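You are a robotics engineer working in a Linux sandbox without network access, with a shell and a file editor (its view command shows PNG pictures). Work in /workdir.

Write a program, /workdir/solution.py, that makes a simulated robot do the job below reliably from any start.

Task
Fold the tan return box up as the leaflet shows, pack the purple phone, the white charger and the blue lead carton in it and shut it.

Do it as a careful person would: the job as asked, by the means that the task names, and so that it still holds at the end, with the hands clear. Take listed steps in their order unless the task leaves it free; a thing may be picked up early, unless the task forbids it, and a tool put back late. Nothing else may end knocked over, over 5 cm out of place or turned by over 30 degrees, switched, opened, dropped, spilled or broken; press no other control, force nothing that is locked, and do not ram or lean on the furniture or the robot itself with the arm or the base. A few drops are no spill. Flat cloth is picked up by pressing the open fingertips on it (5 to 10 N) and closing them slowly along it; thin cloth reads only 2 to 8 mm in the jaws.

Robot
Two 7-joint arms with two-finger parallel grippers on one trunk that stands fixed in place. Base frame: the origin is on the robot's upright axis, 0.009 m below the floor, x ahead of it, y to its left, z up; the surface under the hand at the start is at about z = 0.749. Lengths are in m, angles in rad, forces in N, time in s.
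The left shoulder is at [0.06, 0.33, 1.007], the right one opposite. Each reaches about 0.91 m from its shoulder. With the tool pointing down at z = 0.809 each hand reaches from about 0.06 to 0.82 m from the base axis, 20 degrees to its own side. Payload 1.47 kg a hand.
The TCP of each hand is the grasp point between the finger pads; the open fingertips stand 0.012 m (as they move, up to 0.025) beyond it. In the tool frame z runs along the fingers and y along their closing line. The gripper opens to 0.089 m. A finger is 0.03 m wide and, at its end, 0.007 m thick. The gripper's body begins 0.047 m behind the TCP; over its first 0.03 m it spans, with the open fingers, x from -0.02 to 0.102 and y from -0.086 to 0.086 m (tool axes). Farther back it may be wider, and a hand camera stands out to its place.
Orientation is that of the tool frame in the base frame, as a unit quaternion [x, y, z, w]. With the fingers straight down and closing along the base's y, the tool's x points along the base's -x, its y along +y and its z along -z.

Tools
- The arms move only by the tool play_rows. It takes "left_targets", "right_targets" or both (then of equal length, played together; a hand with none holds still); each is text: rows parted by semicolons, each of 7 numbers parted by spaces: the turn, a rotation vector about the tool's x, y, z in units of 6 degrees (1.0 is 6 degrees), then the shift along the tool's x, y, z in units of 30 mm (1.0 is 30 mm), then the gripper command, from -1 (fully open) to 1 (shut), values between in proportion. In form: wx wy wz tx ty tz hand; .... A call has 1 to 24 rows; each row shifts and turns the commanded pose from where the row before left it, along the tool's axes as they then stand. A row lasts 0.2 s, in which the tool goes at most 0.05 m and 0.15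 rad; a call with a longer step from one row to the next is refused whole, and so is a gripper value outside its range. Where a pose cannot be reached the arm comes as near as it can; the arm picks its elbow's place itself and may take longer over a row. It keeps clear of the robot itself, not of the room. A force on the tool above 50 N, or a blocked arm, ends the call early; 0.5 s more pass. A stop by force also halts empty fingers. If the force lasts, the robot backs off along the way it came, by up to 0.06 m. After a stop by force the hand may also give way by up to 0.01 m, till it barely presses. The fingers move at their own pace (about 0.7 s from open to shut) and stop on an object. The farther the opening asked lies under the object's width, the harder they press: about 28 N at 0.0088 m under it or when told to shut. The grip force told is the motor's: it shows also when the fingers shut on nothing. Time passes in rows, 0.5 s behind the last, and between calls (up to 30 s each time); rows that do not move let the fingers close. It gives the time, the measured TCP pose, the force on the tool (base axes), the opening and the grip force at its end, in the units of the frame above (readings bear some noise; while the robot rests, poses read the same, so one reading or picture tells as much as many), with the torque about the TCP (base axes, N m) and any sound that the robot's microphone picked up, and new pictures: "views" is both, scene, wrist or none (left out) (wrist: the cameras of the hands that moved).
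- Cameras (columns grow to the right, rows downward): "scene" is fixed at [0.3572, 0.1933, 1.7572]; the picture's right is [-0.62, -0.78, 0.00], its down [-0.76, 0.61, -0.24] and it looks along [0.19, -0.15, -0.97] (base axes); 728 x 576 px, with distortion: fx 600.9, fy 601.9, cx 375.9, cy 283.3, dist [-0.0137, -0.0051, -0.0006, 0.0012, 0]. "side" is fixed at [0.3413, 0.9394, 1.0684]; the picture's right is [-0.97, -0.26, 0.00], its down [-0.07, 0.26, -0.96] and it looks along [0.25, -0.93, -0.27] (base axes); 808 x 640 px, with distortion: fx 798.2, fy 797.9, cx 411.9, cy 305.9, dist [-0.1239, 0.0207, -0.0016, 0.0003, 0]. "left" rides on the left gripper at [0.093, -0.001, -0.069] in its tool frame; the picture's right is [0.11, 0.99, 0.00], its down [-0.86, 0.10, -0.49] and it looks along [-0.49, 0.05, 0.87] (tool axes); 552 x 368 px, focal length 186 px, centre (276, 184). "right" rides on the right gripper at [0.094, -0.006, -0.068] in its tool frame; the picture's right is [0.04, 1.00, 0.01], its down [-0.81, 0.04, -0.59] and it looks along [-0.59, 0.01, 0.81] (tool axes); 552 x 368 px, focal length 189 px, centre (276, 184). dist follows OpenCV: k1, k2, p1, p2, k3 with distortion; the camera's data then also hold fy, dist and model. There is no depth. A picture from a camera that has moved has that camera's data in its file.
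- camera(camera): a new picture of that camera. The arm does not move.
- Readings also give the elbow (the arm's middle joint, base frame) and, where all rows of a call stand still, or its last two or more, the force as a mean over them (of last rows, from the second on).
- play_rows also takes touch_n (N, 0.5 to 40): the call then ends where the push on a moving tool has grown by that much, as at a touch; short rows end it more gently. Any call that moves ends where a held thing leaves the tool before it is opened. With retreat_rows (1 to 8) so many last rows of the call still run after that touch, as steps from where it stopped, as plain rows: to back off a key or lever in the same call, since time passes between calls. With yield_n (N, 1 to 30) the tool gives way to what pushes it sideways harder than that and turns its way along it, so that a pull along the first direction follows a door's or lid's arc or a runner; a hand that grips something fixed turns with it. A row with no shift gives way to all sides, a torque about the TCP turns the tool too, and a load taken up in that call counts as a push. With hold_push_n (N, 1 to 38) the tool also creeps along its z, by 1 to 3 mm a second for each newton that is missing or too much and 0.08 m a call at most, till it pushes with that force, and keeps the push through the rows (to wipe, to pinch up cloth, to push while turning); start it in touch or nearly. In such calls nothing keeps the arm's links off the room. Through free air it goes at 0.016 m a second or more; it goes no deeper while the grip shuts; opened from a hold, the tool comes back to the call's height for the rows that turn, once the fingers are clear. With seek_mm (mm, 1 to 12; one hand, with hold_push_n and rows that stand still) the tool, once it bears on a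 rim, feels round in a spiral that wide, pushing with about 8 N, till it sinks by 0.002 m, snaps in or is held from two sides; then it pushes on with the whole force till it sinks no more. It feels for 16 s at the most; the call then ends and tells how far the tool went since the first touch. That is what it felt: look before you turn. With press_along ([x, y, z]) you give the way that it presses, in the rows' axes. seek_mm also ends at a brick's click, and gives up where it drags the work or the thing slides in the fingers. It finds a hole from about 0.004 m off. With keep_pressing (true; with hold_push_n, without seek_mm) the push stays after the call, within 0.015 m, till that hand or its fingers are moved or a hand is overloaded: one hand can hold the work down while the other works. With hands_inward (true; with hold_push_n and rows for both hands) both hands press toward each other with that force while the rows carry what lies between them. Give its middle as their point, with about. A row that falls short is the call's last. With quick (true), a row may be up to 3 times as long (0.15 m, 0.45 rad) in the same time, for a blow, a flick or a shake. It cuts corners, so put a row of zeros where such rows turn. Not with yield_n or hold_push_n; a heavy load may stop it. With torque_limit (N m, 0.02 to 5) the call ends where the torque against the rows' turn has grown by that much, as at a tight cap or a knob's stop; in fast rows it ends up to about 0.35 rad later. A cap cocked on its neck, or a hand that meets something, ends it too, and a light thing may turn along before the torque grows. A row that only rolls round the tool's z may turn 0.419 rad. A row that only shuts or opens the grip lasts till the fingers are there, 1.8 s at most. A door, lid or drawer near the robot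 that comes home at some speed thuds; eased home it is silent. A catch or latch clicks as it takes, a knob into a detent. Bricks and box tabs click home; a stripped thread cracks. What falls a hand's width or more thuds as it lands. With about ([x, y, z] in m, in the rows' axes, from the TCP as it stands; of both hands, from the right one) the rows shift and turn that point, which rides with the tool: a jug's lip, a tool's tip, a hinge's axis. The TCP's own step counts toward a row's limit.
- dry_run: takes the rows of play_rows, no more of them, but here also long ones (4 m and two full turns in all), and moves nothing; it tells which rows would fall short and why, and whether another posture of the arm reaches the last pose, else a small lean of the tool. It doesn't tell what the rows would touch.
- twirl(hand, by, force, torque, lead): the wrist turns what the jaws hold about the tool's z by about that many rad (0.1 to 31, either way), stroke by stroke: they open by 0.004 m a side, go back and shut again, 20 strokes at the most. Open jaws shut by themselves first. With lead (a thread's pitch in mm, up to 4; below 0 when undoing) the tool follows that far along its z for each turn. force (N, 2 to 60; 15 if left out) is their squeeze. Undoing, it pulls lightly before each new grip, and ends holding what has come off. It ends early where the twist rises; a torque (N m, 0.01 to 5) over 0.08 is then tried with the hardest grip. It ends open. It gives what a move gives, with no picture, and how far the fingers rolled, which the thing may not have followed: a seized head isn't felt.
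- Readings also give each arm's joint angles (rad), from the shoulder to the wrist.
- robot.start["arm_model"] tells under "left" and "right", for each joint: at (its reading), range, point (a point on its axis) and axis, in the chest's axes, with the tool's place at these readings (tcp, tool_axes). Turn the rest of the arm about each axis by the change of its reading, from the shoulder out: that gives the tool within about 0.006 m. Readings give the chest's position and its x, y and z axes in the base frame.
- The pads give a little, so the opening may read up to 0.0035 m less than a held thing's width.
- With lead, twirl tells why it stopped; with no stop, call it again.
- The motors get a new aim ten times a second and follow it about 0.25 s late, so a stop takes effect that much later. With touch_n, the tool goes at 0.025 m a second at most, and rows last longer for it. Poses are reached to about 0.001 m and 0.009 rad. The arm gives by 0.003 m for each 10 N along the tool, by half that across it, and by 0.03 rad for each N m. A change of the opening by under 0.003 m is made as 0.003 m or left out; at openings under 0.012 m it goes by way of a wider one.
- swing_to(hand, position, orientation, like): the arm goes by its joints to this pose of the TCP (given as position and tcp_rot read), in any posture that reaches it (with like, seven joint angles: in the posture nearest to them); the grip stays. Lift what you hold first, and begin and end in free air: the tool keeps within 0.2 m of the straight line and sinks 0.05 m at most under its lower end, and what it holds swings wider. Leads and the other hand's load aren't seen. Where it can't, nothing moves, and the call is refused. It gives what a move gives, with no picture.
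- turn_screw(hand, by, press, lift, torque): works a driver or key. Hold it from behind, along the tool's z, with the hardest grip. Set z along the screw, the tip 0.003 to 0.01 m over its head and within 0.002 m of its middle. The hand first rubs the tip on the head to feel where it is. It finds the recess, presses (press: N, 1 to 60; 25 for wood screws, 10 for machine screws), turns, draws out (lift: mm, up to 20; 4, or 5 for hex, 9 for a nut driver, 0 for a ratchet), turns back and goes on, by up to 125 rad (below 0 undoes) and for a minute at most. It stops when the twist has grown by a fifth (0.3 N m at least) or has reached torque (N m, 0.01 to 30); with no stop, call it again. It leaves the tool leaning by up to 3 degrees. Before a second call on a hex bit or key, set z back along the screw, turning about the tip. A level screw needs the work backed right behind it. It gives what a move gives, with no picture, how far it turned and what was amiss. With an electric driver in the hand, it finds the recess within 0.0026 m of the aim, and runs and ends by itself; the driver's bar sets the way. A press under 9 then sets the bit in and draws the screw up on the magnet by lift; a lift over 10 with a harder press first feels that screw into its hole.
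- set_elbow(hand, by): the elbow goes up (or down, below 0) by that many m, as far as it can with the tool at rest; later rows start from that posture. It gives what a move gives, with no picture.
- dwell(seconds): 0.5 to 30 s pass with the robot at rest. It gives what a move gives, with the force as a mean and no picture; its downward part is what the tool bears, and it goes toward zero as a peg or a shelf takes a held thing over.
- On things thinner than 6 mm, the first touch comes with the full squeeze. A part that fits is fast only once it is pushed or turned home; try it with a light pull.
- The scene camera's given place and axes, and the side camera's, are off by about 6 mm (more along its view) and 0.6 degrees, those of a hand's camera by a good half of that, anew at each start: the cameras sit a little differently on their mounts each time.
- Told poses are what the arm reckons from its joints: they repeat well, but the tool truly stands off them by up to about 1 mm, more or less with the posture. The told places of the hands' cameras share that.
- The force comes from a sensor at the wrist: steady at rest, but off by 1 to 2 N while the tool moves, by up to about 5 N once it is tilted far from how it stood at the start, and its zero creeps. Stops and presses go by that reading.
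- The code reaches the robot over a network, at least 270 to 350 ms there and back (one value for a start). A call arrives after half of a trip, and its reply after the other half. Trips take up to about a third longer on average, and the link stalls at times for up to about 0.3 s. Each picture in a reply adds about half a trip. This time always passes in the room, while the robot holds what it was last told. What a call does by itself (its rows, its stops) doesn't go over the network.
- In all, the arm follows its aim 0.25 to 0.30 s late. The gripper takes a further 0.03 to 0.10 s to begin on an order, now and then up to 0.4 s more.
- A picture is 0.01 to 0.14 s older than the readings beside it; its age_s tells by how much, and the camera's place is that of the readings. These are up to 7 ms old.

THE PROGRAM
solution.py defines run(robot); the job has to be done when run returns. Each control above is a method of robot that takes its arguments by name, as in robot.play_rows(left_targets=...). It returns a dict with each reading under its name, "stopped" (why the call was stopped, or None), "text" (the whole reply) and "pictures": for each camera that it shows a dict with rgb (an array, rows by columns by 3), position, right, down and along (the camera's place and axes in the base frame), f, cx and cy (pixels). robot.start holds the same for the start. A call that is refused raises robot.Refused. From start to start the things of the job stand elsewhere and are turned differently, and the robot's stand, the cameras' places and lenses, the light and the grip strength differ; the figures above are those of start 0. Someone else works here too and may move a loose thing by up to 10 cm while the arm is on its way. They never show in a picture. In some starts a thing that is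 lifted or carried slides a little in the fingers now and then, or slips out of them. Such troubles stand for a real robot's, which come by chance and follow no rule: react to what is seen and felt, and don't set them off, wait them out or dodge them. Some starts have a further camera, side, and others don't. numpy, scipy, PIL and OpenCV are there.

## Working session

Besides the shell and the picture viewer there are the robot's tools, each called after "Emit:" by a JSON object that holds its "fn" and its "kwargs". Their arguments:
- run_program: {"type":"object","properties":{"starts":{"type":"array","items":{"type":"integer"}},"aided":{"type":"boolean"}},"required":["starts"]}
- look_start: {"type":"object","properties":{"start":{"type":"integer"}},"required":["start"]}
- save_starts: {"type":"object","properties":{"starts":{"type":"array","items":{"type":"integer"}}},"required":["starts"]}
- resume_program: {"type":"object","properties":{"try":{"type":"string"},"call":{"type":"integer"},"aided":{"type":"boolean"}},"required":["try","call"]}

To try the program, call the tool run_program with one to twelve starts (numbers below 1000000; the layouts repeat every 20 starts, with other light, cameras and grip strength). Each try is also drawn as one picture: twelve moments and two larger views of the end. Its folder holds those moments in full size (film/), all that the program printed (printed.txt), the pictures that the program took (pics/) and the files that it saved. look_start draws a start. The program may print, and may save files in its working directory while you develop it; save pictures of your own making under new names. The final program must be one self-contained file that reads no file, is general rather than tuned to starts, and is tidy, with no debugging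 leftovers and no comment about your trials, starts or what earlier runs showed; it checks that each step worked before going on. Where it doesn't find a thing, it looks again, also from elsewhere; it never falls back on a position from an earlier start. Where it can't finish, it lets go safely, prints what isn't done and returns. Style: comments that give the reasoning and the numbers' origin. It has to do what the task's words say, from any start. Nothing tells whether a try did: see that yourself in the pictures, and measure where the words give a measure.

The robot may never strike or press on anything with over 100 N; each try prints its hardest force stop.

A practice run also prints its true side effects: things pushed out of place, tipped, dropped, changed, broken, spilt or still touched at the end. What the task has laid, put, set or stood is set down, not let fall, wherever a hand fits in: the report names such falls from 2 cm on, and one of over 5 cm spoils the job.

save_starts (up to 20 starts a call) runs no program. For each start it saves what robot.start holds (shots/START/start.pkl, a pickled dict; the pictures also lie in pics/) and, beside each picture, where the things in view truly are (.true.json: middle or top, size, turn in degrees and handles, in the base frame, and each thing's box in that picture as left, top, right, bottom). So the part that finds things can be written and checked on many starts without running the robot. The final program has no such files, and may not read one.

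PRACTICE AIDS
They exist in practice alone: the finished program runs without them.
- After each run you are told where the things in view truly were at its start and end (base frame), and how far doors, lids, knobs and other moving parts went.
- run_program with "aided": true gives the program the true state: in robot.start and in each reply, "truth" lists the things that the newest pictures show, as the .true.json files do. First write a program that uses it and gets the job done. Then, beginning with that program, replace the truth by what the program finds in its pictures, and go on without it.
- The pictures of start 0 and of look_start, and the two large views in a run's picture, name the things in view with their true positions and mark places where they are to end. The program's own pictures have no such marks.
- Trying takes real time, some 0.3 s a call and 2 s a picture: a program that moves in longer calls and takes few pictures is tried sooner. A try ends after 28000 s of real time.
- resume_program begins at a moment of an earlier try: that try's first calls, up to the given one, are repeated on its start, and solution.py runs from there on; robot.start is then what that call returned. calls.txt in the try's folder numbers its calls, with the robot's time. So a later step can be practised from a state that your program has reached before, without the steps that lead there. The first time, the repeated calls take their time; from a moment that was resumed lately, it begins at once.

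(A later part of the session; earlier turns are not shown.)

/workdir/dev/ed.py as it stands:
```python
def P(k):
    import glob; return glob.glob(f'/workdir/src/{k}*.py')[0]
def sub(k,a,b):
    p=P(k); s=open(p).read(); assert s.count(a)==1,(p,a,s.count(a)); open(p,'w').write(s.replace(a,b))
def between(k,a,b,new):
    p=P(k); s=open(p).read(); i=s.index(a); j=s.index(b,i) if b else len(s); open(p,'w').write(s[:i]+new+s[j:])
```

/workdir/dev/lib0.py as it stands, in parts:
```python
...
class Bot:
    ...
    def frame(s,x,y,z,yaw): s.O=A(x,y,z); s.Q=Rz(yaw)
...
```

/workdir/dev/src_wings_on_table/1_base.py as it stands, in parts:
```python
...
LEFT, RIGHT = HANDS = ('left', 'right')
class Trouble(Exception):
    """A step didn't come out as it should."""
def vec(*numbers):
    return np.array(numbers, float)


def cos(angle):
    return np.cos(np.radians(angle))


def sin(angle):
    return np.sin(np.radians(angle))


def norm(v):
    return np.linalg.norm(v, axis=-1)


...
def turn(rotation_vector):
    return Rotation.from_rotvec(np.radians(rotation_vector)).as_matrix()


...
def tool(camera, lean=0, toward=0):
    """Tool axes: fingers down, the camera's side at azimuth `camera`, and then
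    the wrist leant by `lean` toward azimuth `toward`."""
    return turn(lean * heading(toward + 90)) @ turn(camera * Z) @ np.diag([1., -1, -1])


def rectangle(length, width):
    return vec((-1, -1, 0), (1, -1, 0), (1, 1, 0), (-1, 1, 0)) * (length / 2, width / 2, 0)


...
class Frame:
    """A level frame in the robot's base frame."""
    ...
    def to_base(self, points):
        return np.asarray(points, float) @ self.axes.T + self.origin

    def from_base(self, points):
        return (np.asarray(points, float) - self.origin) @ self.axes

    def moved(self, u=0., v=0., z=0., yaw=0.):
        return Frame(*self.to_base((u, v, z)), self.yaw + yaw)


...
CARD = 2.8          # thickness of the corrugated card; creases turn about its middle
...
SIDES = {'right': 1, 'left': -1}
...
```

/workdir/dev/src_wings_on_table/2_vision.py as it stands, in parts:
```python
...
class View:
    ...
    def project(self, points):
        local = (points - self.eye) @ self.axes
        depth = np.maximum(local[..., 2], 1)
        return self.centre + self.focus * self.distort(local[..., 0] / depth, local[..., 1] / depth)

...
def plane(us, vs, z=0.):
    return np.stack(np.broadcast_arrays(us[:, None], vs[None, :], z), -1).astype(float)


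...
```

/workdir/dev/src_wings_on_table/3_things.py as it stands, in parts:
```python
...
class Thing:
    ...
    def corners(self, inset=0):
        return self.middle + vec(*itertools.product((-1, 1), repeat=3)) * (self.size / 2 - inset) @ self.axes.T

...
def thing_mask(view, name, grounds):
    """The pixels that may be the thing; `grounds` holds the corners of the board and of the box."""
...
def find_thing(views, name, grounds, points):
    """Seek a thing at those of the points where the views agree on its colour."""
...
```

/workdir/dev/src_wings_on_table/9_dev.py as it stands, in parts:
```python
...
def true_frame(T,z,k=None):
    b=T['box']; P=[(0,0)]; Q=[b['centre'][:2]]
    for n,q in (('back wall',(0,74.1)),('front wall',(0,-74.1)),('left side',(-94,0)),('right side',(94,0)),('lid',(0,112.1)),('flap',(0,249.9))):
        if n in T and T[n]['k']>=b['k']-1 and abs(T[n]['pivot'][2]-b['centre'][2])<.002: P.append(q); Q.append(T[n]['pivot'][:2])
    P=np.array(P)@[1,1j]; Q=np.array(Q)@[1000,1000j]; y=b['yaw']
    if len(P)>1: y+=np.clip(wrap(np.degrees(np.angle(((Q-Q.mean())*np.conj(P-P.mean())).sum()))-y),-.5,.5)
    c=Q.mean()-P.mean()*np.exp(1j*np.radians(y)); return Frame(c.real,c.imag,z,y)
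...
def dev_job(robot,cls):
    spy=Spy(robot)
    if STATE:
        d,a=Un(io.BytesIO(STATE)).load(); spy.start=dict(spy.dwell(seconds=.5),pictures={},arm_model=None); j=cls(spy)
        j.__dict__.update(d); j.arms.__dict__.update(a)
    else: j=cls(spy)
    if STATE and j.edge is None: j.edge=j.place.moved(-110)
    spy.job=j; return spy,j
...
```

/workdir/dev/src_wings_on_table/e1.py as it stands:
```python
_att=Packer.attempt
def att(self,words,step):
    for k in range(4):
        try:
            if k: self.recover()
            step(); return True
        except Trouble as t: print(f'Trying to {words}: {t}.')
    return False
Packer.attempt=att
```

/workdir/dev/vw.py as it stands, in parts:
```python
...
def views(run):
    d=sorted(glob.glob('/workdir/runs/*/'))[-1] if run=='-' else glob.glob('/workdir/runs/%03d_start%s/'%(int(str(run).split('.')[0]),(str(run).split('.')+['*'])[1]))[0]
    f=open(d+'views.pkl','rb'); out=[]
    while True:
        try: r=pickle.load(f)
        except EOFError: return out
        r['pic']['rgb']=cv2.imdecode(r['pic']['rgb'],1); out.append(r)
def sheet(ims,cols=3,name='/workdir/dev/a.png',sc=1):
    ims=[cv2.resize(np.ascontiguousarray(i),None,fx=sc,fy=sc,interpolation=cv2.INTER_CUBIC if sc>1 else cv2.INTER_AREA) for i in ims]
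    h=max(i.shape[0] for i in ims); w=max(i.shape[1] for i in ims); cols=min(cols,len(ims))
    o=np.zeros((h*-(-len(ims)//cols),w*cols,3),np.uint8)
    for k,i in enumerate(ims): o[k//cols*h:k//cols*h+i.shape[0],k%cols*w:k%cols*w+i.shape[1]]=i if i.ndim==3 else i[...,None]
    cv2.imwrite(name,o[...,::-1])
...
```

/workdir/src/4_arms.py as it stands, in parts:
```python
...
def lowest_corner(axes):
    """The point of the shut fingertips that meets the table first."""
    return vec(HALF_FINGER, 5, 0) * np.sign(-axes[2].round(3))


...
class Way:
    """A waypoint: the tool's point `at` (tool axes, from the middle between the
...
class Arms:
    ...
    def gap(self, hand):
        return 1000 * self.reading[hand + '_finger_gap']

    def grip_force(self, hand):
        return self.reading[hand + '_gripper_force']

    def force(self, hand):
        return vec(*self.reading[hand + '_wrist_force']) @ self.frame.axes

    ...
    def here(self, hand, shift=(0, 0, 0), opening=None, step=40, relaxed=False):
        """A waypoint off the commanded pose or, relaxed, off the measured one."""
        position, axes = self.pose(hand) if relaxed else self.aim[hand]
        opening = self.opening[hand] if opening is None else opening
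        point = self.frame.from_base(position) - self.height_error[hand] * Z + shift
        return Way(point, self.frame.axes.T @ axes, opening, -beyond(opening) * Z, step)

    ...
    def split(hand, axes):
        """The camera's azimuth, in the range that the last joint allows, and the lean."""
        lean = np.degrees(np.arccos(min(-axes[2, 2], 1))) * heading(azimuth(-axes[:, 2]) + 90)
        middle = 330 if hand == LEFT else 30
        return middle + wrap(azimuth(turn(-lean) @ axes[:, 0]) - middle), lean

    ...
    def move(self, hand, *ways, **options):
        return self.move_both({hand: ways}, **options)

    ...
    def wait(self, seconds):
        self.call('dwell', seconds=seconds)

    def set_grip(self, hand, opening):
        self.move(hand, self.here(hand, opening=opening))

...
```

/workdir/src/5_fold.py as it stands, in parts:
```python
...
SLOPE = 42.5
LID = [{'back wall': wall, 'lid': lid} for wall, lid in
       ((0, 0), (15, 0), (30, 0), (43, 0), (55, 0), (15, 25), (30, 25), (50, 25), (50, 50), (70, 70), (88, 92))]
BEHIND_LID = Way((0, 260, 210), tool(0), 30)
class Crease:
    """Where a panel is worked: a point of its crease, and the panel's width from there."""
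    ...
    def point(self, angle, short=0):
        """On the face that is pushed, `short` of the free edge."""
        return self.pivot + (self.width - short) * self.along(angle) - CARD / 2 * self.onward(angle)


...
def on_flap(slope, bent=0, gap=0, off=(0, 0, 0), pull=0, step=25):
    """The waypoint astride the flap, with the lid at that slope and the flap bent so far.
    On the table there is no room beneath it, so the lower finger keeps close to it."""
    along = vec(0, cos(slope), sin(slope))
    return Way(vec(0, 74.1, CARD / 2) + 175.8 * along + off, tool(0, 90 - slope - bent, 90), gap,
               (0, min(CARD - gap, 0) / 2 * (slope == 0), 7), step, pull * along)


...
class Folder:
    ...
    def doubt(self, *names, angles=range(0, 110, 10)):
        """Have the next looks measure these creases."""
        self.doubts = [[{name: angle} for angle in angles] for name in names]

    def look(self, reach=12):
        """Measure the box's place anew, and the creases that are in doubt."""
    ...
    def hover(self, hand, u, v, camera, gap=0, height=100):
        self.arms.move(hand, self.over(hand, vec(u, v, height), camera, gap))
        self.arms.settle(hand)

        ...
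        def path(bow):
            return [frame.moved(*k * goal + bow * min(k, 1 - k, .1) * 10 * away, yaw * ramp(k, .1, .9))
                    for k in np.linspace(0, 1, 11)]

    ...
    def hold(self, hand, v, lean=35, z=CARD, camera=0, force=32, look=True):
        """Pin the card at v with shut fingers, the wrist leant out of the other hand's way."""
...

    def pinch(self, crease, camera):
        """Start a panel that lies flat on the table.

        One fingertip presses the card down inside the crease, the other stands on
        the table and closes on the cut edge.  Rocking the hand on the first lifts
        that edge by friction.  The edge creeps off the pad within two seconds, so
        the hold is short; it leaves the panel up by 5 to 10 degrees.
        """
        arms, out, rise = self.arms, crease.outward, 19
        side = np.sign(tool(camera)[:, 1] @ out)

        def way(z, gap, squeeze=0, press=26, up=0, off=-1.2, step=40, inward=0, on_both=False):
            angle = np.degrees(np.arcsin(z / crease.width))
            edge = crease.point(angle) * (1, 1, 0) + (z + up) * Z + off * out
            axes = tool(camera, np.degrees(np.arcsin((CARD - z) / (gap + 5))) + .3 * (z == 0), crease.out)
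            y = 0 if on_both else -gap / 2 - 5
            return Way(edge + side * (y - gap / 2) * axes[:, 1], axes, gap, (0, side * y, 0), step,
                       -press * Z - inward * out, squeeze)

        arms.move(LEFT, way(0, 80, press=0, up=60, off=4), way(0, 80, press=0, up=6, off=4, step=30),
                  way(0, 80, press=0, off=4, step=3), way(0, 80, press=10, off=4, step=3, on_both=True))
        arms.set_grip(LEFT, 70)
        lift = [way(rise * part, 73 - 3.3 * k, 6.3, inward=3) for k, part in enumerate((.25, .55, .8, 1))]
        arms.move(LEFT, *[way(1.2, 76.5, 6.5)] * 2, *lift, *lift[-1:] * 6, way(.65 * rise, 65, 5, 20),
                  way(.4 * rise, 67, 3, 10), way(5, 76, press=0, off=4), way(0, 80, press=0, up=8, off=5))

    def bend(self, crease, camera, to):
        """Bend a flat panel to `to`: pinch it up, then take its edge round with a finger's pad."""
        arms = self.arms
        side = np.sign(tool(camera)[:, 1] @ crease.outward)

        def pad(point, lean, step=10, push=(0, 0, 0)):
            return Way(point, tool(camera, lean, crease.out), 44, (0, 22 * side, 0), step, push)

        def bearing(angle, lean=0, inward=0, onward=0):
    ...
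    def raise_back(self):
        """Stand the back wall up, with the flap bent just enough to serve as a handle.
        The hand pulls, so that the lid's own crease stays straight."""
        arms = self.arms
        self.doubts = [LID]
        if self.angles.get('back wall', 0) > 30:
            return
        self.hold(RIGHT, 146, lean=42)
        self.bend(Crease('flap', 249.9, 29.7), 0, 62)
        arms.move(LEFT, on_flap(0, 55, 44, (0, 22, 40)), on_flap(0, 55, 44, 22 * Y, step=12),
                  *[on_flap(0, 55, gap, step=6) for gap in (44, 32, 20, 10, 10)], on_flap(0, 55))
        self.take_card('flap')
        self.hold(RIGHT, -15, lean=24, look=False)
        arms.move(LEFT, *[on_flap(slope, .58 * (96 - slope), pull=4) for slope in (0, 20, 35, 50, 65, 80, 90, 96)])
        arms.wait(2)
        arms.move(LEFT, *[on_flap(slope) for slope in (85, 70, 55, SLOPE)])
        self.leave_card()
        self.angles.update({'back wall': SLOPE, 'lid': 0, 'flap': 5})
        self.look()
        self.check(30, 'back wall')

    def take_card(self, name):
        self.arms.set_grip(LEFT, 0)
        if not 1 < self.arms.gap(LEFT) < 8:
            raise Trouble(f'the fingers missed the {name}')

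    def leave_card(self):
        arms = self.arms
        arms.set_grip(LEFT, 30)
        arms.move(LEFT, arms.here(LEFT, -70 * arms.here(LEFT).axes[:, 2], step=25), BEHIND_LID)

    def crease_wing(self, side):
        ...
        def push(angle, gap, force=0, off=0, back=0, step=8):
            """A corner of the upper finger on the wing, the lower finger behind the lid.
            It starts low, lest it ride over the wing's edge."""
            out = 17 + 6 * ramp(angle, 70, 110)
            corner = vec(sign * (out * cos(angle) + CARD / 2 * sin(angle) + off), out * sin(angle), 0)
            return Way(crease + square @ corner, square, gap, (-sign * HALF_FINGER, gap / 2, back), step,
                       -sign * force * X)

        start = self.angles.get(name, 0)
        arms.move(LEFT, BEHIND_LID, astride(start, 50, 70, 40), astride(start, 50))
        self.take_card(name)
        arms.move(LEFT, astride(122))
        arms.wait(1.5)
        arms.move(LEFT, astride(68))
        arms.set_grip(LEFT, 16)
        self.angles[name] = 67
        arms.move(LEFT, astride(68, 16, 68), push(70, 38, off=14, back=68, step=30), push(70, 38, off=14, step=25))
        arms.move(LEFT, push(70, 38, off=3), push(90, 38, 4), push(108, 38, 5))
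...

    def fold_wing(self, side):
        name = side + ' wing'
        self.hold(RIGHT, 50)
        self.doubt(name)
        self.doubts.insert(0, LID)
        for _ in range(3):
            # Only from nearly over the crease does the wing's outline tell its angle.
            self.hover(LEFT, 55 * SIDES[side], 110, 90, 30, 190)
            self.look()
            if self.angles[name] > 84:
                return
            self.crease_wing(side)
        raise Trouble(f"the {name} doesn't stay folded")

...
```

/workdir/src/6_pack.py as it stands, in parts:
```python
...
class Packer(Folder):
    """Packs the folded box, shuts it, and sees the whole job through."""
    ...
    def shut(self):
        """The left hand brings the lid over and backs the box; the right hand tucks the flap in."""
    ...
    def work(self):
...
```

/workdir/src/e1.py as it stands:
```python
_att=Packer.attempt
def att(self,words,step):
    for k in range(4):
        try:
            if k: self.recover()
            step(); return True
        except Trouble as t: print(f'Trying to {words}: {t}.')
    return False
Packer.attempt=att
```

```bash
cd /workdir && sed -n 18,47p src/e6.py | cut -c1-200; python3 - <<'E'
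import glob,re
for d in sorted(glob.glob('runs/07[4-7]_*')):
    L=open(d+'/trace.txt').read().split('\n'); out=[]; step=''; st=None; cur=None
    for l in L:
        if l.startswith('====='): step=l[6:]
        m=re.search(r'L:\S+ F\S+ g0.0/(\d+)',l)
        if m and st is None: st=m[1]
        if ' pinch<' in l:
            if cur is None: cur=[]
            cur.append(l)
        elif cur:
            a=re.search(r'L:\S+,(\S+) F(\S+),\S+,(\S+) g(\S+)',cur[1]); s=re.findall(r'(?:RS|LS|F)=(-?\d+)',' '.join(cur))
            out.append('%s z%s F%s %s%s->%s'%({'r':'R','l':'L'}.get(step[9],'F'),a[1],a[3],a[4],' S' if 'stopped' in ' '.join(cur) else '',s[-1] if s else '?')); cur=None
    print(d[5:],st,' | '.join(out))
E
```

```text
    _, G, sq, more, pull, press = V
    arms.move(LEFT, way(0, G, press=0, up=25, off=4), way(0, G, press=0, up=6, off=4, step=30),
              way(0, G, press=3, off=4, step=3, share=-.5), *[way(0, G, press=3, off=-LOST_WAY, step=3, inward=5, share=-.5)]*2,
              *[way(0, G, press=press, off=-2, inward=pull, step=4, share=.8)]*2)
    arms.set_grip(LEFT, G-sq)
    lift = [way(rise * part, G - more*(k>0) - more*(k>2), sq, press, off=-2, inward=pull) for k, part in enumerate((.25, .55, .8, 1))]
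    arms.move(LEFT, *lift, *lift[-1:] * 6, way(.65 * rise, G-2*more, sq, 20),
              way(.4 * rise, G-more, 3, 10), way(5, G, press=0, off=4), way(0, G, press=0, up=8, off=5))
VS=[('old',),('a',78,4,0,4,26),('b',78,6.5,0,4,26),('c',78,4,3.1,4,26),('d',78,6.5,3.1,4,32),('e',78,3.1,0,9,26)]
def exp(self, side):
    arms=self.arms; T=self.robot.T; z=arms.frame.origin[2]
    for V in VS:
        res=[]
        for name,du in (('right side',1.5),('right side',-1.5),('left side',1.5),('left side',-1.5)):
            c=Crease(name,30,38); note=''
            print('=====',V,name,du,file=self.robot.f)
            self.hold(RIGHT,-45)
            arms.frame=true_frame(T,z).moved(*(du*c.outward)[:2]); o=arms.frame.origin.copy(); a0=T[name]['now']
            self.hover(LEFT,*c.point(0,36)[:2],90,80,40)
            try: pinch_v(self,c,90,V)
            except Trouble as t:
                note='!'; self.holding=(RIGHT,0); arms.move(LEFT,arms.here(LEFT,20*Z,80))
            res.append('%.0f>%.0f%s'%(a0,T[name]['now'],note)); arms.frame=true_frame(T,z)
            if norm(arms.frame.origin-o)>4: res[-1]+='m'
            p=c.point(0,8)*(1,1,0)+CARD*Z; s=np.sign(tool(90)[:,1]@c.outward)
            w=lambda up,f=0,st=6: Way(p+up*Z,tool(90,3,c.out),78,(0,42*s,0),st,-f*Z)
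            arms.move(LEFT,arms.here(LEFT,12*Z),w(18,0,20),w(0),*[w(0,10,4)]*14); arms.wait(3); arms.move(LEFT,w(25,0,15))
        print(V,*res)
    raise SystemExit
Packer.fold_side=exp
074_start31 None F z1.3 F18.6 73.2/8->16
075_start31 None F z1.4 F17.9 73.2/8->16
076_start10 22 R z1.2 F15.8 72.8/8 S->5 | L z1.6 F17.7 73.7/9->7 | F z1.2 F17.6 73.3/8->6
076_start14 22 R z1.4 F14.4 72.5/7->8 | L z0.3 F11.7 73.9/13->9 | F z1.3 F15.9 73.2/8->9
076_start26 21 R z1.2 F14.1 72.2/7->8 | L z0.3 F12.8 73.7/10->9 | F z1.2 F16.5 72.9/8->? | F z1.3 F15.9 73.3/8->12
076_start31 22 R z1.7 F15.6 73.5/8->7 | L z1.3 F19.8 71.6/9->7 | F z1.2 F19.4 71.9/10->12
076_start39 23 R z1.4 F13.6 72.5/6->7 | L z0.4 F11.8 72.7/12->12 | F z1.1 F14.9 72.0/9->14
076_start8 22 R z1.6 F17.0 73.1/8 S->6 | L z1.6 F20.1 73.1/11->11 | F z1.7 F17.8 73.1/10->12
077_start13 23 R z1.0 F14.1 72.0/6 S->5 | L z1.2 F19.4 73.9/10->8 | F z1.1 F14.5 73.2/7->11
077_start16 17 R z1.3 F13.4 73.6/9 S->2 | R z1.1 F15.5 73.6/9->8 | L z1.0 F18.2 73.9/12 S->? | L z0.9 F18.5 74.2/10 S->4 | L z0.7 F18.7 74.2/10->14 | F z1.0 F17.8 73.3/9 S->8 | F z1.0 F16.7 73.9/9->25
077_start17 20 R z1.0 F14.1 72.8/7->7 | L z0.1 F16.6 73.6/14->10 | F z1.1 F14.9 72.8/8->11
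077_start20 17 R z1.1 F16.1 73.5/8->? | R z1.2 F14.2 73.5/7->2 | R z1.4 F14.1 74.1/9->7 | L z0.4 F11.2 75.3/10->12 | F z1.0 F15.3 73.5/8 S->4 | F z1.3 F17.1 74.1/9->21
077_start24 23 R z0.9 F15.8 72.4/7->11 | L z-0.0 F12.9 74.5/13->14 | F z1.1 F13.7 72.4/6->15
077_start26 21 R z1.5 F14.2 72.2/7->8 | L z0.3 F11.2 73.7/10->9 | F z1.2 F14.7 72.5/7->8
077_start39 23 R z1.0 F14.5 72.7/7->8 | L z-0.0 F15.6 73.2/14->10 | F z1.3 F18.1 72.7/10->12 | F z1.3 F15.1 73.2/8->24
```

```bash
cd /workdir && cat > src/e6.py <<'E'
def pinch_v(self, crease, camera, G0, off0, p0, close, z0, sq, press, pitch):
    arms, out = self.arms, crease.outward
    side = np.sign(tool(camera)[:, 1] @ out)
    def way(z, gap, squeeze=0, press=press, up=0, off=-1.2, step=40, inward=0, on_both=False):
        angle = np.degrees(np.arcsin(z / crease.width))
        edge = crease.point(angle) * (1, 1, 0) + (z + up) * Z + off * out
        axes = turn(pitch*X) @ tool(camera, np.degrees(np.arcsin((CARD - z) / (gap + 5))) + .3 * (z == 0), crease.out)
        y = 0 if on_both else -gap / 2 - 5
        return Way(edge + side * (y - gap / 2) * axes[:, 1], axes, gap, (lowest_corner(axes)[0], side * y, 0), step, -press * Z - inward * out, squeeze)
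    arms.move(LEFT, way(0, G0, press=0, up=20, off=off0), way(0, G0, press=0, up=6, off=off0, step=30),
              way(0, G0, press=0, off=off0, step=3), way(0, G0, press=p0, off=off0, step=3, on_both=True))
    arms.set_grip(LEFT, close)
    g=arms.gap(LEFT); T=self.robot.T; r='%.1f/%.0f:'%(g,arms.grip_force(LEFT))
    if z0 is None: ways=[way(1.2, 76.5, 6.5)] * 2+[way(7,73,sq,inward=3)]
    else:
        o=off0-(G0-g)/2
        ways=[way(z0, g, sq, off=o)] * 3+[way(7,g,sq,off=o,inward=3)]
    arms.move(LEFT,*ways)
    r+='%.0f/%.0f'%(arms.gap(LEFT),arms.grip_force(LEFT))
    for k in range(5):
        r+=' %.1f'%T[crease.name]['now']
        if T[crease.name]['now']<1.5: break
        if k<4: arms.wait(.5)
    arms.move(LEFT, way(5, 78, press=0, off=4), way(0, 80, press=0, up=8, off=5))
    return r+' =%.0f'%T[crease.name]['now']
VS=[(80,4,10,70,None,6.3,26,0),(80,4,10,70,None,9,26,0),(84,4,10,68,0,6.3,26,0),(84,4,10,68,0,9,26,0),(84,4,10,68,0,4.5,26,0),(84,4,5,70,0,6.3,26,0),
    (84,4,10,68,-1,6.3,26,0),(84,4,10,68,1,6.3,26,0),(84,4,10,68,0,6.3,26,-6),(84,4,10,68,0,6.3,18,0)]
def exp(self, side):
    arms=self.arms; T=self.robot.T; z=arms.frame.origin[2]
    self.hold(RIGHT,-45)
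    for V in VS:
        res=[]
        for name,du in (('right side',1),('right side',-1),('left side',0)):
            c=Crease(name,30,38)
            print('=====',V,name,du,file=self.robot.f)
            self.hold(RIGHT,-45)
            arms.frame=true_frame(T,z).moved(*(du*c.outward)[:2])
            self.hover(LEFT,*c.point(0,36)[:2],90,80,30)
            try: res.append(pinch_v(self,c,90,*V))
            except Trouble as t:
                res.append('!'); self.holding=(RIGHT,0); arms.move(LEFT,arms.here(LEFT,20*Z,80))
        print(str(V).replace(' ',''),' | '.join(res),file=open('res.txt','a'))
    raise SystemExit
Packer.fold_side=exp
def run(robot):
    spy,j=dev_job(robot,Watched)
    try: j.work()
    except SystemExit: pass
E
grep -n "def run" src/9_dev.py src/e1.py; ./mk e6 77.20 'right side'
```

```text
src/9_dev.py:82:def run(robot):
resume 077_start20 call 50
```

Emit:
{"fn": "resume_program", "kwargs": {"try": "077_start20", "call": 50, "aided": true}}

```text
start 20: the program ran to its end; ended at 541 s after 275 calls; force stops 0; side effects: return box is still touched; picture: runs/078_start20/film.png
truly, at the start (base frame, m): tan return box middle [0.558, 0.165, 0.751], turned 2.0 degrees; purple phone middle [0.631, -0.121, 0.784], turned 4.0 degrees; tan return box inside top [0.558, 0.166, 0.752], turned 2.0 degrees; white charger middle [0.559, -0.155, 0.766], turned 148.0 degrees; blue lead carton middle [0.484, -0.155, 0.765], turned 112.0 degrees; tan return box left side middle [0.445, 0.161, 0.751], turned to 0.0 degrees (shut 90.0, open 0.0); tan return box left back ear middle [0.443, 0.254, 0.751], turned to 0.0 degrees (shut 90.0, open 0.0); red job board middle [0.564, -0.139, 0.762], turned -74.0 degrees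; tan return box left front ear middle [0.448, 0.067, 0.751], turned to 0.0 degrees (shut 90.0, open 0.0); tan return box left lid wing middle [0.449, 0.345, 0.751], turned to 0.0 degrees (shut 90.0, open 0.0); tan return box back wall middle [0.555, 0.258, 0.751], turned to -0.0 degrees (shut 90.0, open 0.0); tan return box front wall middle [0.561, 0.071, 0.751], turned to -0.0 degrees (shut 90.0, open 0.0); tan return box lid middle [0.553, 0.346, 0.751], turned to 0.0 degrees (shut 90.0, open 0.0); tan return box wall top middle [0.561, 0.049, 0.751], turned to 0.0 degrees (shut 90.0, open 0.0); tan return box inner wall middle [0.562, 0.027, 0.751], turned to 0.0 degrees (shut 90.0, open 0.0); tan return box right side middle [0.671, 0.168, 0.751], turned to 0.0 degrees (shut 90.0, open 0.0)
truly, at the end (base frame, m): tan return box middle [0.47, 0.17, 0.751], turned 8.0 degrees; purple phone middle [0.631, -0.121, 0.784], turned 4.0 degrees; tan return box inside top [0.47, 0.171, 0.752], turned 8.0 degrees; white charger middle [0.559, -0.155, 0.766], turned 148.0 degrees; blue lead carton middle [0.484, -0.155, 0.765], turned 112.0 degrees; tan return box left side middle [0.358, 0.154, 0.751], turned to -0.0 degrees (shut 90.0, open 0.0); tan return box front wall middle [0.483, 0.077, 0.751], turned to 0.0 degrees (shut 90.0, open 0.0); tan return box wall top middle [0.486, 0.055, 0.751], turned to -0.0 degrees (shut 90.0, open 0.0); tan return box left back ear middle [0.346, 0.246, 0.751], turned to 0.0 degrees (shut 90.0, open 0.0); tan return box inner wall middle [0.489, 0.033, 0.751], turned to 0.0 degrees (shut 90.0, open 0.0); tan return box back wall middle [0.457, 0.262, 0.751], turned to -0.0 degrees (shut 90.0, open 0.0); tan return box left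 front ear middle [0.371, 0.061, 0.751], turned to 0.0 degrees (shut 90.0, open 0.0); tan return box right front ear middle [0.595, 0.092, 0.751], turned to 0.0 degrees (shut 90.0, open 0.0); tan return box right side middle [0.582, 0.185, 0.751], turned to 0.0 degrees (shut 90.0, open 0.0); tan return box left lid wing middle [0.342, 0.338, 0.751], turned to 0.0 degrees (shut 90.0, open 0.0); tan return box lid middle [0.445, 0.349, 0.751], turned to 0.0 degrees (shut 90.0, open 0.0)
truly, parts that move: tan return box left side turns from 90 (shut) to 0 (open) degrees: 0 at the start, 0 to 12.5 on the way, -0 at the end; tan return box left back ear turns from 90 (shut) to 0 (open) degrees: 0 at the start, 0 to 0 on the way, 0 at the end; tan return box left front ear turns from 90 (shut) to 0 (open) degrees: 0 at the start, 0 to 0 on the way, 0 at the end; tan return box left lid wing turns from 90 (shut) to 0 (open) degrees: 0 at the start, 0 to 0 on the way, 0 at the end; tan return box back wall turns from 90 (shut) to 0 (open) degrees: -0 at the start, -0 to -0 on the way, -0 at the end; tan return box front wall turns from 90 (shut) to 0 (open) degrees: -0 at the start, -0 to -0 on the way, 0 at the end; tan return box lid turns from 90 (shut) to 0 (open) degrees: 0 at the start, 0 to 0 on the way, 0 at the end; tan return box wall top turns from 90 (shut) to 0 (open) degrees: 0 at the start, 0 to 0 on the way, -0 at the end
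```

```bash
cd /workdir && cat runs/078*/res.txt
```

```text
(80,4,10,70,None,6.3,26,0) 72.9/7:76/18 7.4 7.5 7.5 7.5 7.5 =1 | 73.5/8:74/19 10.3 10.3 10.3 10.2 10.2 =1 | 74.4/10:76/18 11.4 11.3 11.3 11.3 11.2 =-0
(80,4,10,70,None,9,26,0) 73.5/8:75/19 8.5 8.7 8.7 8.7 8.7 =1 | 73.2/6:76/17 8.6 8.6 8.5 8.5 8.4 =0 | 74.4/10:76/17 11.1 11.1 11.1 11.1 11.1 =-0
(84,4,10,68,0,6.3,26,0) 72.3/10:74/18 9.1 9.1 9.1 9.0 9.0 =1 | 73.5/12:77/18 9.9 9.8 9.8 9.7 9.7 =1 | 75.6/15:77/20 11.7 11.7 11.7 11.6 11.6 =-0
(84,4,10,68,0,9,26,0) 72.3/10:72/18 9.7 9.6 9.6 9.6 9.5 =1 | 73.2/12:72/18 10.6 10.6 10.6 10.6 10.5 =1 | 76.5/19:77/20 12.4 12.5 12.5 12.5 12.5 =-0
(84,4,10,68,0,4.5,26,0) 72.9/9:78/18 6.9 6.9 6.9 6.9 6.9 =0 | 72.9/11:77/19 8.3 8.3 8.3 8.3 8.3 =0 | 76.5/18:79/14 10.7 10.5 10.5 10.5 10.5 =-0
(84,4,5,70,0,6.3,26,0) 72.9/6:76/19 7.6 7.6 7.6 7.6 7.6 =0 | 72.9/6:76/19 8.1 8.1 8.1 8.1 8.1 =0 | 75.3/11:76/18 10.4 10.4 10.4 10.4 10.3 =-0
(84,4,10,68,-1,6.3,26,0) 72.3/9:74/19 9.2 9.2 9.2 9.2 9.2 =1 | 73.5/11:76/19 10.2 10.1 10.0 9.9 9.8 =1 | 75.3/15:77/15 11.4 11.5 11.5 11.5 11.5 =-0
(84,4,10,68,1,6.3,26,0) 72.3/10:74/19 10.8 10.8 10.7 10.7 10.7 =1 | 73.2/12:77/19 9.1 9.1 9.0 8.9 8.8 =1 | 75.3/16:76/18 11.6 11.6 11.6 11.6 11.5 =-0
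(84,4,10,68,0,6.3,26,-6) 72.0/9:74/18 8.4 8.4 8.4 8.4 8.4 =0 | 72.3/9:74/18 8.5 8.5 8.5 8.5 8.5 =1 | 76.5/17:78/16 11.2 11.2 11.2 11.2 11.2 =-0
(84,4,10,68,0,6.3,18,0) 73.2/11:74/13 10.3 10.3 10.3 10.3 10.2 =-0 | 73.2/11:73/13 10.4 10.4 10.4 10.4 10.4 =-0 | 75.6/16:75/12 12.2 12.2 12.2 12.2 12.2 =-0
```

```bash
cd /workdir && cat > src/e6.py <<'E'
def pinch_v(self, crease, camera, G0, sq, press, inward):
    arms, out = self.arms, crease.outward
    side = np.sign(tool(camera)[:, 1] @ out); T=self.robot.T
    def way(z, gap, squeeze=0, press=press, up=0, off=0, step=40, inward=0, on_both=False):
        angle = np.degrees(np.arcsin(z / crease.width))
        edge = crease.point(angle) * (1, 1, 0) + (z + up) * Z + off * out
        axes = tool(camera, np.degrees(np.arcsin((CARD - z) / (gap + 5))) + .3 * (z == 0), crease.out)
        y = 0 if on_both else -gap / 2 - 5
        return Way(edge + side * (y - gap / 2) * axes[:, 1], axes, gap, (0, side * y, 0), step, -press * Z - inward * out, squeeze)
    a0=T[crease.name]['now']; z0=0 if a0<2 else 38*sin(a0)+.8
    arms.move(LEFT, way(z0, G0, press=0, up=20, off=4), way(z0, G0, press=0, up=6, off=4, step=30),
              way(z0, G0, press=0, off=4, step=3), way(z0, G0, press=5 if z0 else 10, off=4, step=3, on_both=not z0))
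    arms.set_grip(LEFT, G0-16)
    g=arms.gap(LEFT); r='%.0f>%.0f/%.0f:'%(a0,g,arms.grip_force(LEFT))
    o=4-(G0-g)/2; inner=crease.width*cos(a0)-g
    for z in (10,13,16,19,22):
        G=np.hypot(np.sqrt(38**2-z*z)-inner,z-CARD)
        arms.move(LEFT,*[way(z0,g,sq,off=o,inward=inward)]*2*(z==10),way(z,G,sq,off=o,inward=inward))
        r+=' %.0f'%T[crease.name]['now']
        if z==10: r+='(%.0f/%.0f,%.0f)'%(arms.gap(LEFT),arms.grip_force(LEFT),arms.force(LEFT)@out)
        if 38*sin(T[crease.name]['now'])<z-7: break
    arms.move(LEFT, way(8, G0-4, press=0, off=4), way(0, G0, press=0, up=10, off=5))
    return r+' =%.0f'%T[crease.name]['now']
VS=[(84,6.3,18,3),(84,6.3,26,3),(84,9,14,3),(84,9,14,8),(84,6.3,18,8),(68,6.3,18,3),(68,9,18,3),(68,9,14,8),(68,6.3,26,3),(84,4,10,10)]
def exp(self, side):
    arms=self.arms; T=self.robot.T; z=arms.frame.origin[2]
    for V in VS:
        res=[]
        for name in ('right side','left side'):
            c=Crease(name,30,38)
            print('=====',V,name,file=self.robot.f)
            self.hold(RIGHT,-45)
            arms.frame=true_frame(T,z)
            self.hover(LEFT,*c.point(0,36)[:2],90,80,40)
            try: res.append(pinch_v(self,c,90,*V))
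            except Trouble as t:
                res.append('!'); self.holding=(RIGHT,0); arms.move(LEFT,arms.here(LEFT,20*Z,80))
            arms.frame=true_frame(T,z)
            p=c.point(0,8)*(1,1,0)+CARD*Z; s=np.sign(tool(90)[:,1]@c.outward)
            w=lambda up,f=0,st=6: Way(p+up*Z,tool(90,3,c.out),78,(0,42*s,0),st,-f*Z)
            arms.move(LEFT,arms.here(LEFT,14*Z),w(20,0,20),w(0),*[w(0,10,4)]*10); arms.wait(4); arms.move(LEFT,w(25,0,15)); arms.wait(3)
        print(str(V).replace(' ',''),' | '.join(res),file=open('res.txt','a'))
    raise SystemExit
Packer.fold_side=exp
E
./mk e6 77.20 'right side'
```

```text
resume 077_start20 call 50
```

Emit:
{"fn": "resume_program", "kwargs": {"try": "077_start20", "call": 50, "aided": true}}

```text
start 20: the program ran to its end; ended at 702 s after 270 calls; force stops 1, the hardest at 50 N; side effects: return box is still touched; picture: runs/079_start20/film.png
truly, at the start (base frame, m): tan return box middle [0.558, 0.165, 0.751], turned 2.0 degrees; purple phone middle [0.631, -0.121, 0.784], turned 4.0 degrees; tan return box inside top [0.558, 0.166, 0.752], turned 2.0 degrees; white charger middle [0.559, -0.155, 0.766], turned 148.0 degrees; blue lead carton middle [0.484, -0.155, 0.765], turned 112.0 degrees; tan return box left side middle [0.445, 0.161, 0.751], turned to 0.0 degrees (shut 90.0, open 0.0); tan return box left back ear middle [0.443, 0.254, 0.751], turned to 0.0 degrees (shut 90.0, open 0.0); red job board middle [0.564, -0.139, 0.762], turned -74.0 degrees; tan return box left front ear middle [0.448, 0.067, 0.751], turned to 0.0 degrees (shut 90.0, open 0.0); tan return box left lid wing middle [0.449, 0.345, 0.751], turned to 0.0 degrees (shut 90.0, open 0.0);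 tan return box back wall middle [0.555, 0.258, 0.751], turned to -0.0 degrees (shut 90.0, open 0.0); tan return box front wall middle [0.561, 0.071, 0.751], turned to -0.0 degrees (shut 90.0, open 0.0); tan return box lid middle [0.553, 0.346, 0.751], turned to 0.0 degrees (shut 90.0, open 0.0); tan return box wall top middle [0.561, 0.049, 0.751], turned to 0.0 degrees (shut 90.0, open 0.0); tan return box inner wall middle [0.562, 0.027, 0.751], turned to 0.0 degrees (shut 90.0, open 0.0); tan return box right side middle [0.671, 0.168, 0.751], turned to 0.0 degrees (shut 90.0, open 0.0)
truly, at the end (base frame, m): tan return box middle [0.466, 0.17, 0.751], turned 9.0 degrees; purple phone middle [0.631, -0.121, 0.784], turned 4.0 degrees; tan return box inside top [0.466, 0.172, 0.752], turned 9.0 degrees; white charger middle [0.559, -0.155, 0.766], turned 148.0 degrees; blue lead carton middle [0.484, -0.155, 0.765], turned 112.0 degrees; tan return box front wall middle [0.481, 0.078, 0.751], turned to 0.3 degrees (shut 90.0, open 0.0); tan return box left side middle [0.355, 0.152, 0.752], turned to 5.2 degrees (shut 90.0, open 0.0); tan return box wall top middle [0.485, 0.056, 0.751], turned to -0.0 degrees (shut 90.0, open 0.0); tan return box left back ear middle [0.34, 0.243, 0.752], turned to 0.2 degrees (shut 90.0, open 0.0); tan return box inner wall middle [0.488, 0.034, 0.751], turned to 0.0 degrees (shut 90.0, open 0.0); tan return box back wall middle [0.451, 0.262, 0.751], turned to 0.0 degrees (shut 90.0, open 0.0); tan return box left front ear middle [0.37, 0.059, 0.753], turned to 1.4 degrees (shut 90.0, open 0.0); tan return box right front ear middle [0.593, 0.095, 0.753], turned to 0.0 degrees (shut 90.0, open 0.0); tan return box right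 side middle [0.578, 0.188, 0.753], turned to 6.5 degrees (shut 90.0, open 0.0); tan return box left lid wing middle [0.335, 0.335, 0.751], turned to 0.0 degrees (shut 90.0, open 0.0); tan return box lid middle [0.437, 0.349, 0.751], turned to -0.0 degrees (shut 90.0, open 0.0)
truly, parts that move: tan return box left side turns from 90 (shut) to 0 (open) degrees: 0 at the start, -1.4 to 35 on the way, 5.2 at the end; tan return box left back ear turns from 90 (shut) to 0 (open) degrees: 0 at the start, 0 to 0.2 on the way, 0.2 at the end; tan return box left front ear turns from 90 (shut) to 0 (open) degrees: 0 at the start, 0 to 1.7 on the way, 1.4 at the end; tan return box left lid wing turns from 90 (shut) to 0 (open) degrees: 0 at the start, 0 to 0 on the way, 0 at the end; tan return box back wall turns from 90 (shut) to 0 (open) degrees: -0 at the start, -0 to -0 on the way, 0 at the end; tan return box front wall turns from 90 (shut) to 0 (open) degrees: -0 at the start, -0 to 0.4 on the way, 0.3 at the end; tan return box lid turns from 90 (shut) to 0 (open) degrees: 0 at the start, 0 to 0 on the way, -0 at the end; tan return box wall top turns from 90 (shut) to 0 (open) degrees: 0 at the start, 0 to 0 on the way, -0 at the end
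time 701.8 calls 320
```

```bash
cd /workdir && cat $(ls -d runs/*_start20 | tail -1)/res.txt
```

```text
(84,6.3,18,3) 0>73/10: 13(73/12,7) 19 24 29 34 =12 | 0>76/17: 16(75/12,2) 20 25 30 35 =13
(84,6.3,26,3) 6>72/8: 15(73/18,5) 20 24 28 21 =11 | 6>74/12: 14(74/17,2) 19 24 28 34 =11
(84,9,14,3) 6>72/10: 16(67/11,8) 20 24 29 34 =12 | 6>74/13: 15(71/13,6) 19 23 28 33 =11
(84,9,14,8) 6>72/9: 16(68/12,13) 20 24 30 34 =14 | 6>74/12: 14(72/14,10) 18 23 27 32 =11
(84,6.3,18,8) 6>72/10: 16(73/15,9) 21 25 31 35 =14 | 6>75/12: 14(75/13,7) 20 24 29 34 =12
(68,6.3,18,3) 6>55/7: 16(53/12,9) 19 24 28 33 =13 | 6>57/12: 14(57/12,4) 18 23 28 33 =10
(68,9,18,3) 7>55/6: 15(50/11,9) 19 23 27 32 =12 | 6>57/12: 14(55/13,7) 19 23 27 10 =10
(68,9,14,8) 6>55/5: 13(51/10,14) 18 22 27 32 =9 | 6>57/11: 14(55/13,11) 19 23 27 32 =10
(68,6.3,26,3) ! | 6>57/12: 14(58/16,2) 18 24 28 15 =11
(84,4,10,10) 6>72/8: 15(72/10,11) 20 25 29 35 =12 | 5>74/12: 15(74/10,9) 20 24 29 34 =11
```

```bash
cd /workdir && python3 - <<'E'
import sys; sys.path.insert(0,'dev')
from ed import *
between(5,"    def pinch(self, crease, camera):","    def bend(self, crease",'''    def pinch(self, crease, camera):
        """Start a panel that lies flat on the table.

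        One fingertip presses the card down inside the crease, the other stands on
        the table and closes on the cut edge.  Rocking the hand on the first lifts
        that edge by friction.  It goes in stages, so that the crease has time to
        yield, and leaves the panel up by some 12 degrees.  A press much over 18 N
        would spread the fingers.
        """
        arms, out = self.arms, crease.outward
        side = np.sign(tool(camera)[:, 1] @ out)

        def way(angle, gap, off, press=0, squeeze=0, up=0, step=40):
            z = crease.width * sin(angle)
            edge = crease.point(angle) * (1, 1, 0) + (z + up) * Z + off * out
            axes = tool(camera, np.degrees(np.arcsin((CARD - z) / (gap + 5))) + .3 * (z == 0), crease.out)
            y = -gap / 2 - 5 if squeeze else 0
            return Way(edge + side * (y - gap / 2) * axes[:, 1], axes, gap, (0, side * y, 0), step,
                       -press * Z - squeeze / 2 * out, squeeze)

        arms.move(LEFT, way(0, 84, 4, up=60), way(0, 84, 4, up=6, step=30), way(0, 84, 4, step=3),
                  way(0, 84, 4, 10, step=3))
        arms.set_grip(LEFT, 68)
        gap = arms.gap(LEFT)
        off, inner = 4 - (84 - gap) / 2, crease.point(0, gap) + CARD * Z
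        arms.move(LEFT, way(0, gap, off, 18, 6.3))
        for angle in (15, 20, 25, 29, 33):
            arms.move(LEFT, way(angle, norm(crease.point(angle) - inner), off, 18, 6.3))
        arms.move(LEFT, way(12, 80, 4), way(0, 84, 5, up=10))

''')
sub(5,"(0, 22, 40)), on_flap(0, 55, 44, 22 * Y, step=12),","(0, 34, 40)), on_flap(0, 55, 44, 34 * Y, step=12),")
sub(5,"if not 1 < self.arms.gap(LEFT) < 8:","if not .7 * CARD < self.arms.gap(LEFT) < 3 * CARD:")
between(5,"    def fold_wing(self, side):",None,'''    def crease_flap(self):
        """The flap is left springy: it presses on the front wall, and that holds the lid shut."""
        arms, start = self.arms, self.angles['flap']
        before = 60 * vec(0, cos(SLOPE + start), sin(SLOPE + start))
        arms.move(LEFT, BEHIND_LID, on_flap(SLOPE, start, 50, before, step=40), on_flap(SLOPE, start, 50))
        self.take_card('flap')
        arms.move(LEFT, on_flap(SLOPE, 45), on_flap(42, 73), on_flap(32, 102))
        arms.wait(2)
        arms.move(LEFT, on_flap(40, 75), on_flap(48, 54))
        arms.wait(1.5)
        self.leave_card()
        self.angles.update({'back wall': SLOPE, 'flap': 53})

    def fold_on_lid(self, name, crease, least, u, camera):
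        """Crease a panel of the raised lid till it stays bent.  Only a camera that faces
        the lid from nearly over the crease can tell the angle by the outline."""
        self.doubt(name)
        self.doubts.insert(0, LID)
        for _ in range(3):
            self.hover(LEFT, u, 110, camera, 30, 190)
            self.look()
            if self.angles[name] > least:
                self.doubts = [LID]
                return
            crease()
        raise Trouble(f"the {name} doesn't stay folded")

    def fold_wing(self, side):
        self.hold(RIGHT, 50)
        self.fold_on_lid(side + ' wing', partial(self.crease_wing, side), 84, 55 * SIDES[side], 90)

    def fold_flap(self):
        self.hold(RIGHT, -15, lean=24)
        self.fold_on_lid('flap', self.crease_flap, 38, -20, 0)


''')
sub(5,"        start = self.angles.get(name, 0)\n        arms.move(LEFT, BEHIND_LID","        start = self.angles[name]\n        arms.move(LEFT, BEHIND_LID")
E
grep -E 'found|grasp' runs/077_start{26,17,39}/trace.txt | cut -c14-190 | head -12; ./t 77.39 'pack the phone' | cut -c1-110 | head -14; cat dev/t11.py | head -30
```

```text
t26/trace.txt:   found phone [ 244.8 -193.    54.4] yaw 118 tilt 60 [107.9  50.5   7.4] err[ 0.5 -9.  17.5] [9, 61, 130]
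t26/trace.txt:   found phone [ 242.8 -191.4   52.5] yaw 120 tilt 61 [108.9  50.9   7.5] err[-0.7 -9.3 15.5] [9, 61, 130]
t26/trace.txt:   found phone [ 243.7 -191.1   52.8] yaw 120 tilt 62 [108.4  50.7   7.4] err[-0.2 -9.3 15.8] [9, 61, 130]
t26/trace.txt:   found phone [ 242.8 -191.6   52.4] yaw -60 tilt 62 [108.6  50.8   7.4] err[-0.8 -9.4 15.4] [9, 61, 130]
t17/trace.txt:!!!!! TROUBLE the phone wasn't found
t17/trace.txt:   found phone [ 213.2 -229.    37.3] yaw 159 tilt 7 [103.3   7.1  48.3] err[ 2.5 -6.   3.7] [8, 55, 117]
t17/trace.txt:   grasp [ 213.8 -228.    46.4] cam -21 [-6.3  3.8] w 7.1 gap 27.1 [ 0.   0.  33.3] 0.0s
t17/trace.txt:   found phone [ -3.7 -42.2   6.9] yaw 180 tilt 0 [118.4  55.4   8.1] err[ 0.5 -0.  -0.8] [8, 55, 117]
t17/trace.txt:   found charger [ 193.4 -308.3   16.8] yaw 82 tilt 0 [43.3 36.  21.7] err[-0.  -1.   0.2] [20, 34, 41]
t17/trace.txt:   grasp [ 193.4 -308.3   12.7] cam 82 [ 0. -0.] w 36.0 gap 56.0 [0.  0.  6.7] 0.0s
t17/trace.txt:   found charger [45.7 33.8 13.3] yaw 180 tilt 0 [42.  34.8 21. ] err[ 0.9 -0.2 -0.3] [20, 34, 41]
t17/trace.txt:   found carton [ 158.9 -404.8   15.3] yaw -1 tilt 0 [84.7 48.1 18.6] err[-0.1 -0.9  0.7] [17, 49, 87]
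===== pack the phone
[302] let_go R:-1.7,-13.8,89.3 F0.1,-0.0,0.9 g0.0/23 |  | box -0.4,-1.3 0
[303] pack L:1.8,328.8,200.0 F1.1,0.8,-0.3 g88.3/0 |  | box -0.4,-1.3 0
[304] hover R:56.2,-316.8,124.9 F-0.1,-0.1,0.2 g88.8/0 |  | box -0.4,-1.3 0
[306] hover R:56.2,-316.8,125.1 F-0.3,-0.2,0.2 g88.8/0 |  | box -0.4,-1.3 0
[308] hover R:56.6,-316.5,125.2 F-0.0,-0.3,0.2 g88.8/0 |  | box -0.4,-1.3 0
[310] hover R:28.3,-158.5,125.5 F-0.1,0.0,0.3 g88.8/0 |  | box -0.4,-1.3 0
[312] hover R:27.8,-158.4,125.5 F-0.0,-0.2,0.4 g88.8/0 |  | box -0.4,-1.3 0
[314] hover R:27.9,-158.3,125.7 F-0.5,-0.2,0.2 g88.8/0 |  | box -0.4,-1.3 0
[316] hover R:0.1,0.1,125.3 F-0.1,-0.3,0.3 g88.8/0 |  | box -0.4,-1.3 0
[318] hover R:-0.7,-0.2,125.3 F0.2,-0.2,0.1 g88.8/0 |  | box -0.4,-1.3 0
[320] hover R:-0.0,-0.4,124.9 F-0.1,-0.3,-0.1 g88.8/0 |  | box -0.4,-1.3 0
!!!!! TROUBLE the phone wasn't found
[322] withdraw L:2.0,329.0,199.9 F1.1,0.4,-0.2 g88.3/0 R:0.1,-0.6,124.9 F-0.0,-0.2,0.2 g88.8/0 |  | box -0.4,-
"t11 run name n1 [n2..]: redo find from the 3 views starting at n"
import sys; from t4 import *
run,name=sys.argv[1:3]; R=views(run); ims=[]
for n in map(int,sys.argv[3:]):
    rs=[r for r in R if r['n']>=n][:3]; V=[mk(r) for r in rs]; fr=Frame(*rs[0]['frame']); floor=rectangle(188,146)
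    G=[rs[0]['board'],fr.to_base(np.r_[floor,floor+40*Z])]; p=rs[0]['poses'][RIGHT][0]
    pts=plane(np.arange(p[0]-160,p[0]+200,4),np.arange(p[1]-220,p[1]+220,4),fr.origin[2]+18)
    t=find_thing(V,name,G,pts); T=[x for k,x in rs[-1]['T'].items() if name in k]
    print(n,t and (fr.from_base(t.middle),t.size,t.axes[2,2]),[fr.from_base(1000*vec(*x['centre'])) for x in T])
    for r,v in zip(rs,V):
        im=(255*(r['pic']['rgb']/255)**.75).astype(np.uint8); m=thing_mask(v,name,G); im[cv2.dilate(m,None)>m]=(0,255,0)
        if t:
            for q in v.project(t.corners()): cv2.circle(im,tuple(q.round().astype(int)),2,(255,0,0),-1)
        ims.append(im)
sheet(ims,3)
```

```bash
cd /workdir && grep -c "def fold_on_lid" src/5_fold.py && ./t 77.26 'pack the phone' | cut -c1-60 | sed -n 4,10p; ./t 77.17 'pack the phone' | cut -c1-60 | sed -n 4,8p; cat > dev/t13.py <<'E'
"t13 name run:n ...: redo find from the 3 views starting at n"
import sys; from t4 import *
name=sys.argv[1]; ims=[]
for a in sys.argv[2:]:
    run,n=a.split(':'); R=views(run); n=int(n)
    rs=[r for r in R if r['n']>=n][:3]; V=[mk(r) for r in rs]; fr=Frame(*rs[0]['frame']); floor=rectangle(188,146)
    G=[rs[0]['board'],fr.to_base(np.r_[floor,floor+40*Z])]; p=rs[0]['poses'][RIGHT][0]
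    pts=plane(np.arange(p[0]-160,p[0]+200,4),np.arange(p[1]-220,p[1]+220,4),fr.origin[2]+18)
    t=find_thing(V,name,G,pts); T=[x for k,x in rs[-1]['T'].items() if name in k]
    print(a,t and (fr.from_base(t.middle),t.size,round(t.axes[2,2],3)),[fr.from_base(1000*vec(*x['centre'])) for x in T])
    for r,v in zip(rs,V):
        im=(255*(r['pic']['rgb']/255)**.75).astype(np.uint8); m=thing_mask(v,name,G); im[cv2.dilate(m,None)>m]=(0,255,0)
        if t:
            for q in v.project(t.corners()): cv2.circle(im,tuple(q.round().astype(int)),2,(255,255,0),-1)
        ims.append(im[:260,60:500])
sheet(ims,3)
E
cd dev && python3 t13.py phone 77.39:304 77.26:265 77.17:267
```

```text
1
[260] hover R:172.1,-261.8,125.6 F-1.1,0.2,-0.1 g88.9/0 |  |
[262] hover R:172.5,-261.2,125.4 F-1.4,0.3,-0.1 g88.9/0 |  |
[264] hover R:172.9,-261.3,125.9 F-1.0,-0.3,0.3 g88.9/0 |  |
[266] hover R:244.9,-184.7,126.1 F-0.6,-0.2,0.5 g88.9/0 |  |
[268] hover R:244.7,-184.3,126.0 F-0.9,0.1,0.2 g88.9/0 |  | 
[270] hover R:244.5,-185.1,125.8 F-0.6,0.3,0.3 g88.9/0 |  | 
   found phone [ 244.8 -193.    54.4] yaw 118 tilt 60 [107.9
[262] hover R:178.7,-320.6,127.1 F-0.5,0.3,0.4 g88.7/0 |  | 
[264] hover R:180.9,-320.3,123.9 F-0.6,0.1,-0.1 g88.7/0 |  |
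[266] hover R:180.4,-319.9,124.6 F-0.4,-0.3,0.0 g88.7/0 |  |
[268] hover R:210.8,-225.8,124.1 F-0.6,0.3,0.2 g88.7/0 |  | 
[270] hover R:210.9,-225.9,124.3 F-0.1,0.3,0.1 g88.7/0 |  | 
77.39:304 None [array([ -25.8, -333.7,   34.8])]
77.26:265 (array([ 242. , -195.6,   46.9]), array([109.8,  51.4,   7.5]), np.float64(0.512)) [array([ 243.7, -184. ,   37. ])]
77.17:267 None [array([ 210.4, -224.9,   33.6])]
```

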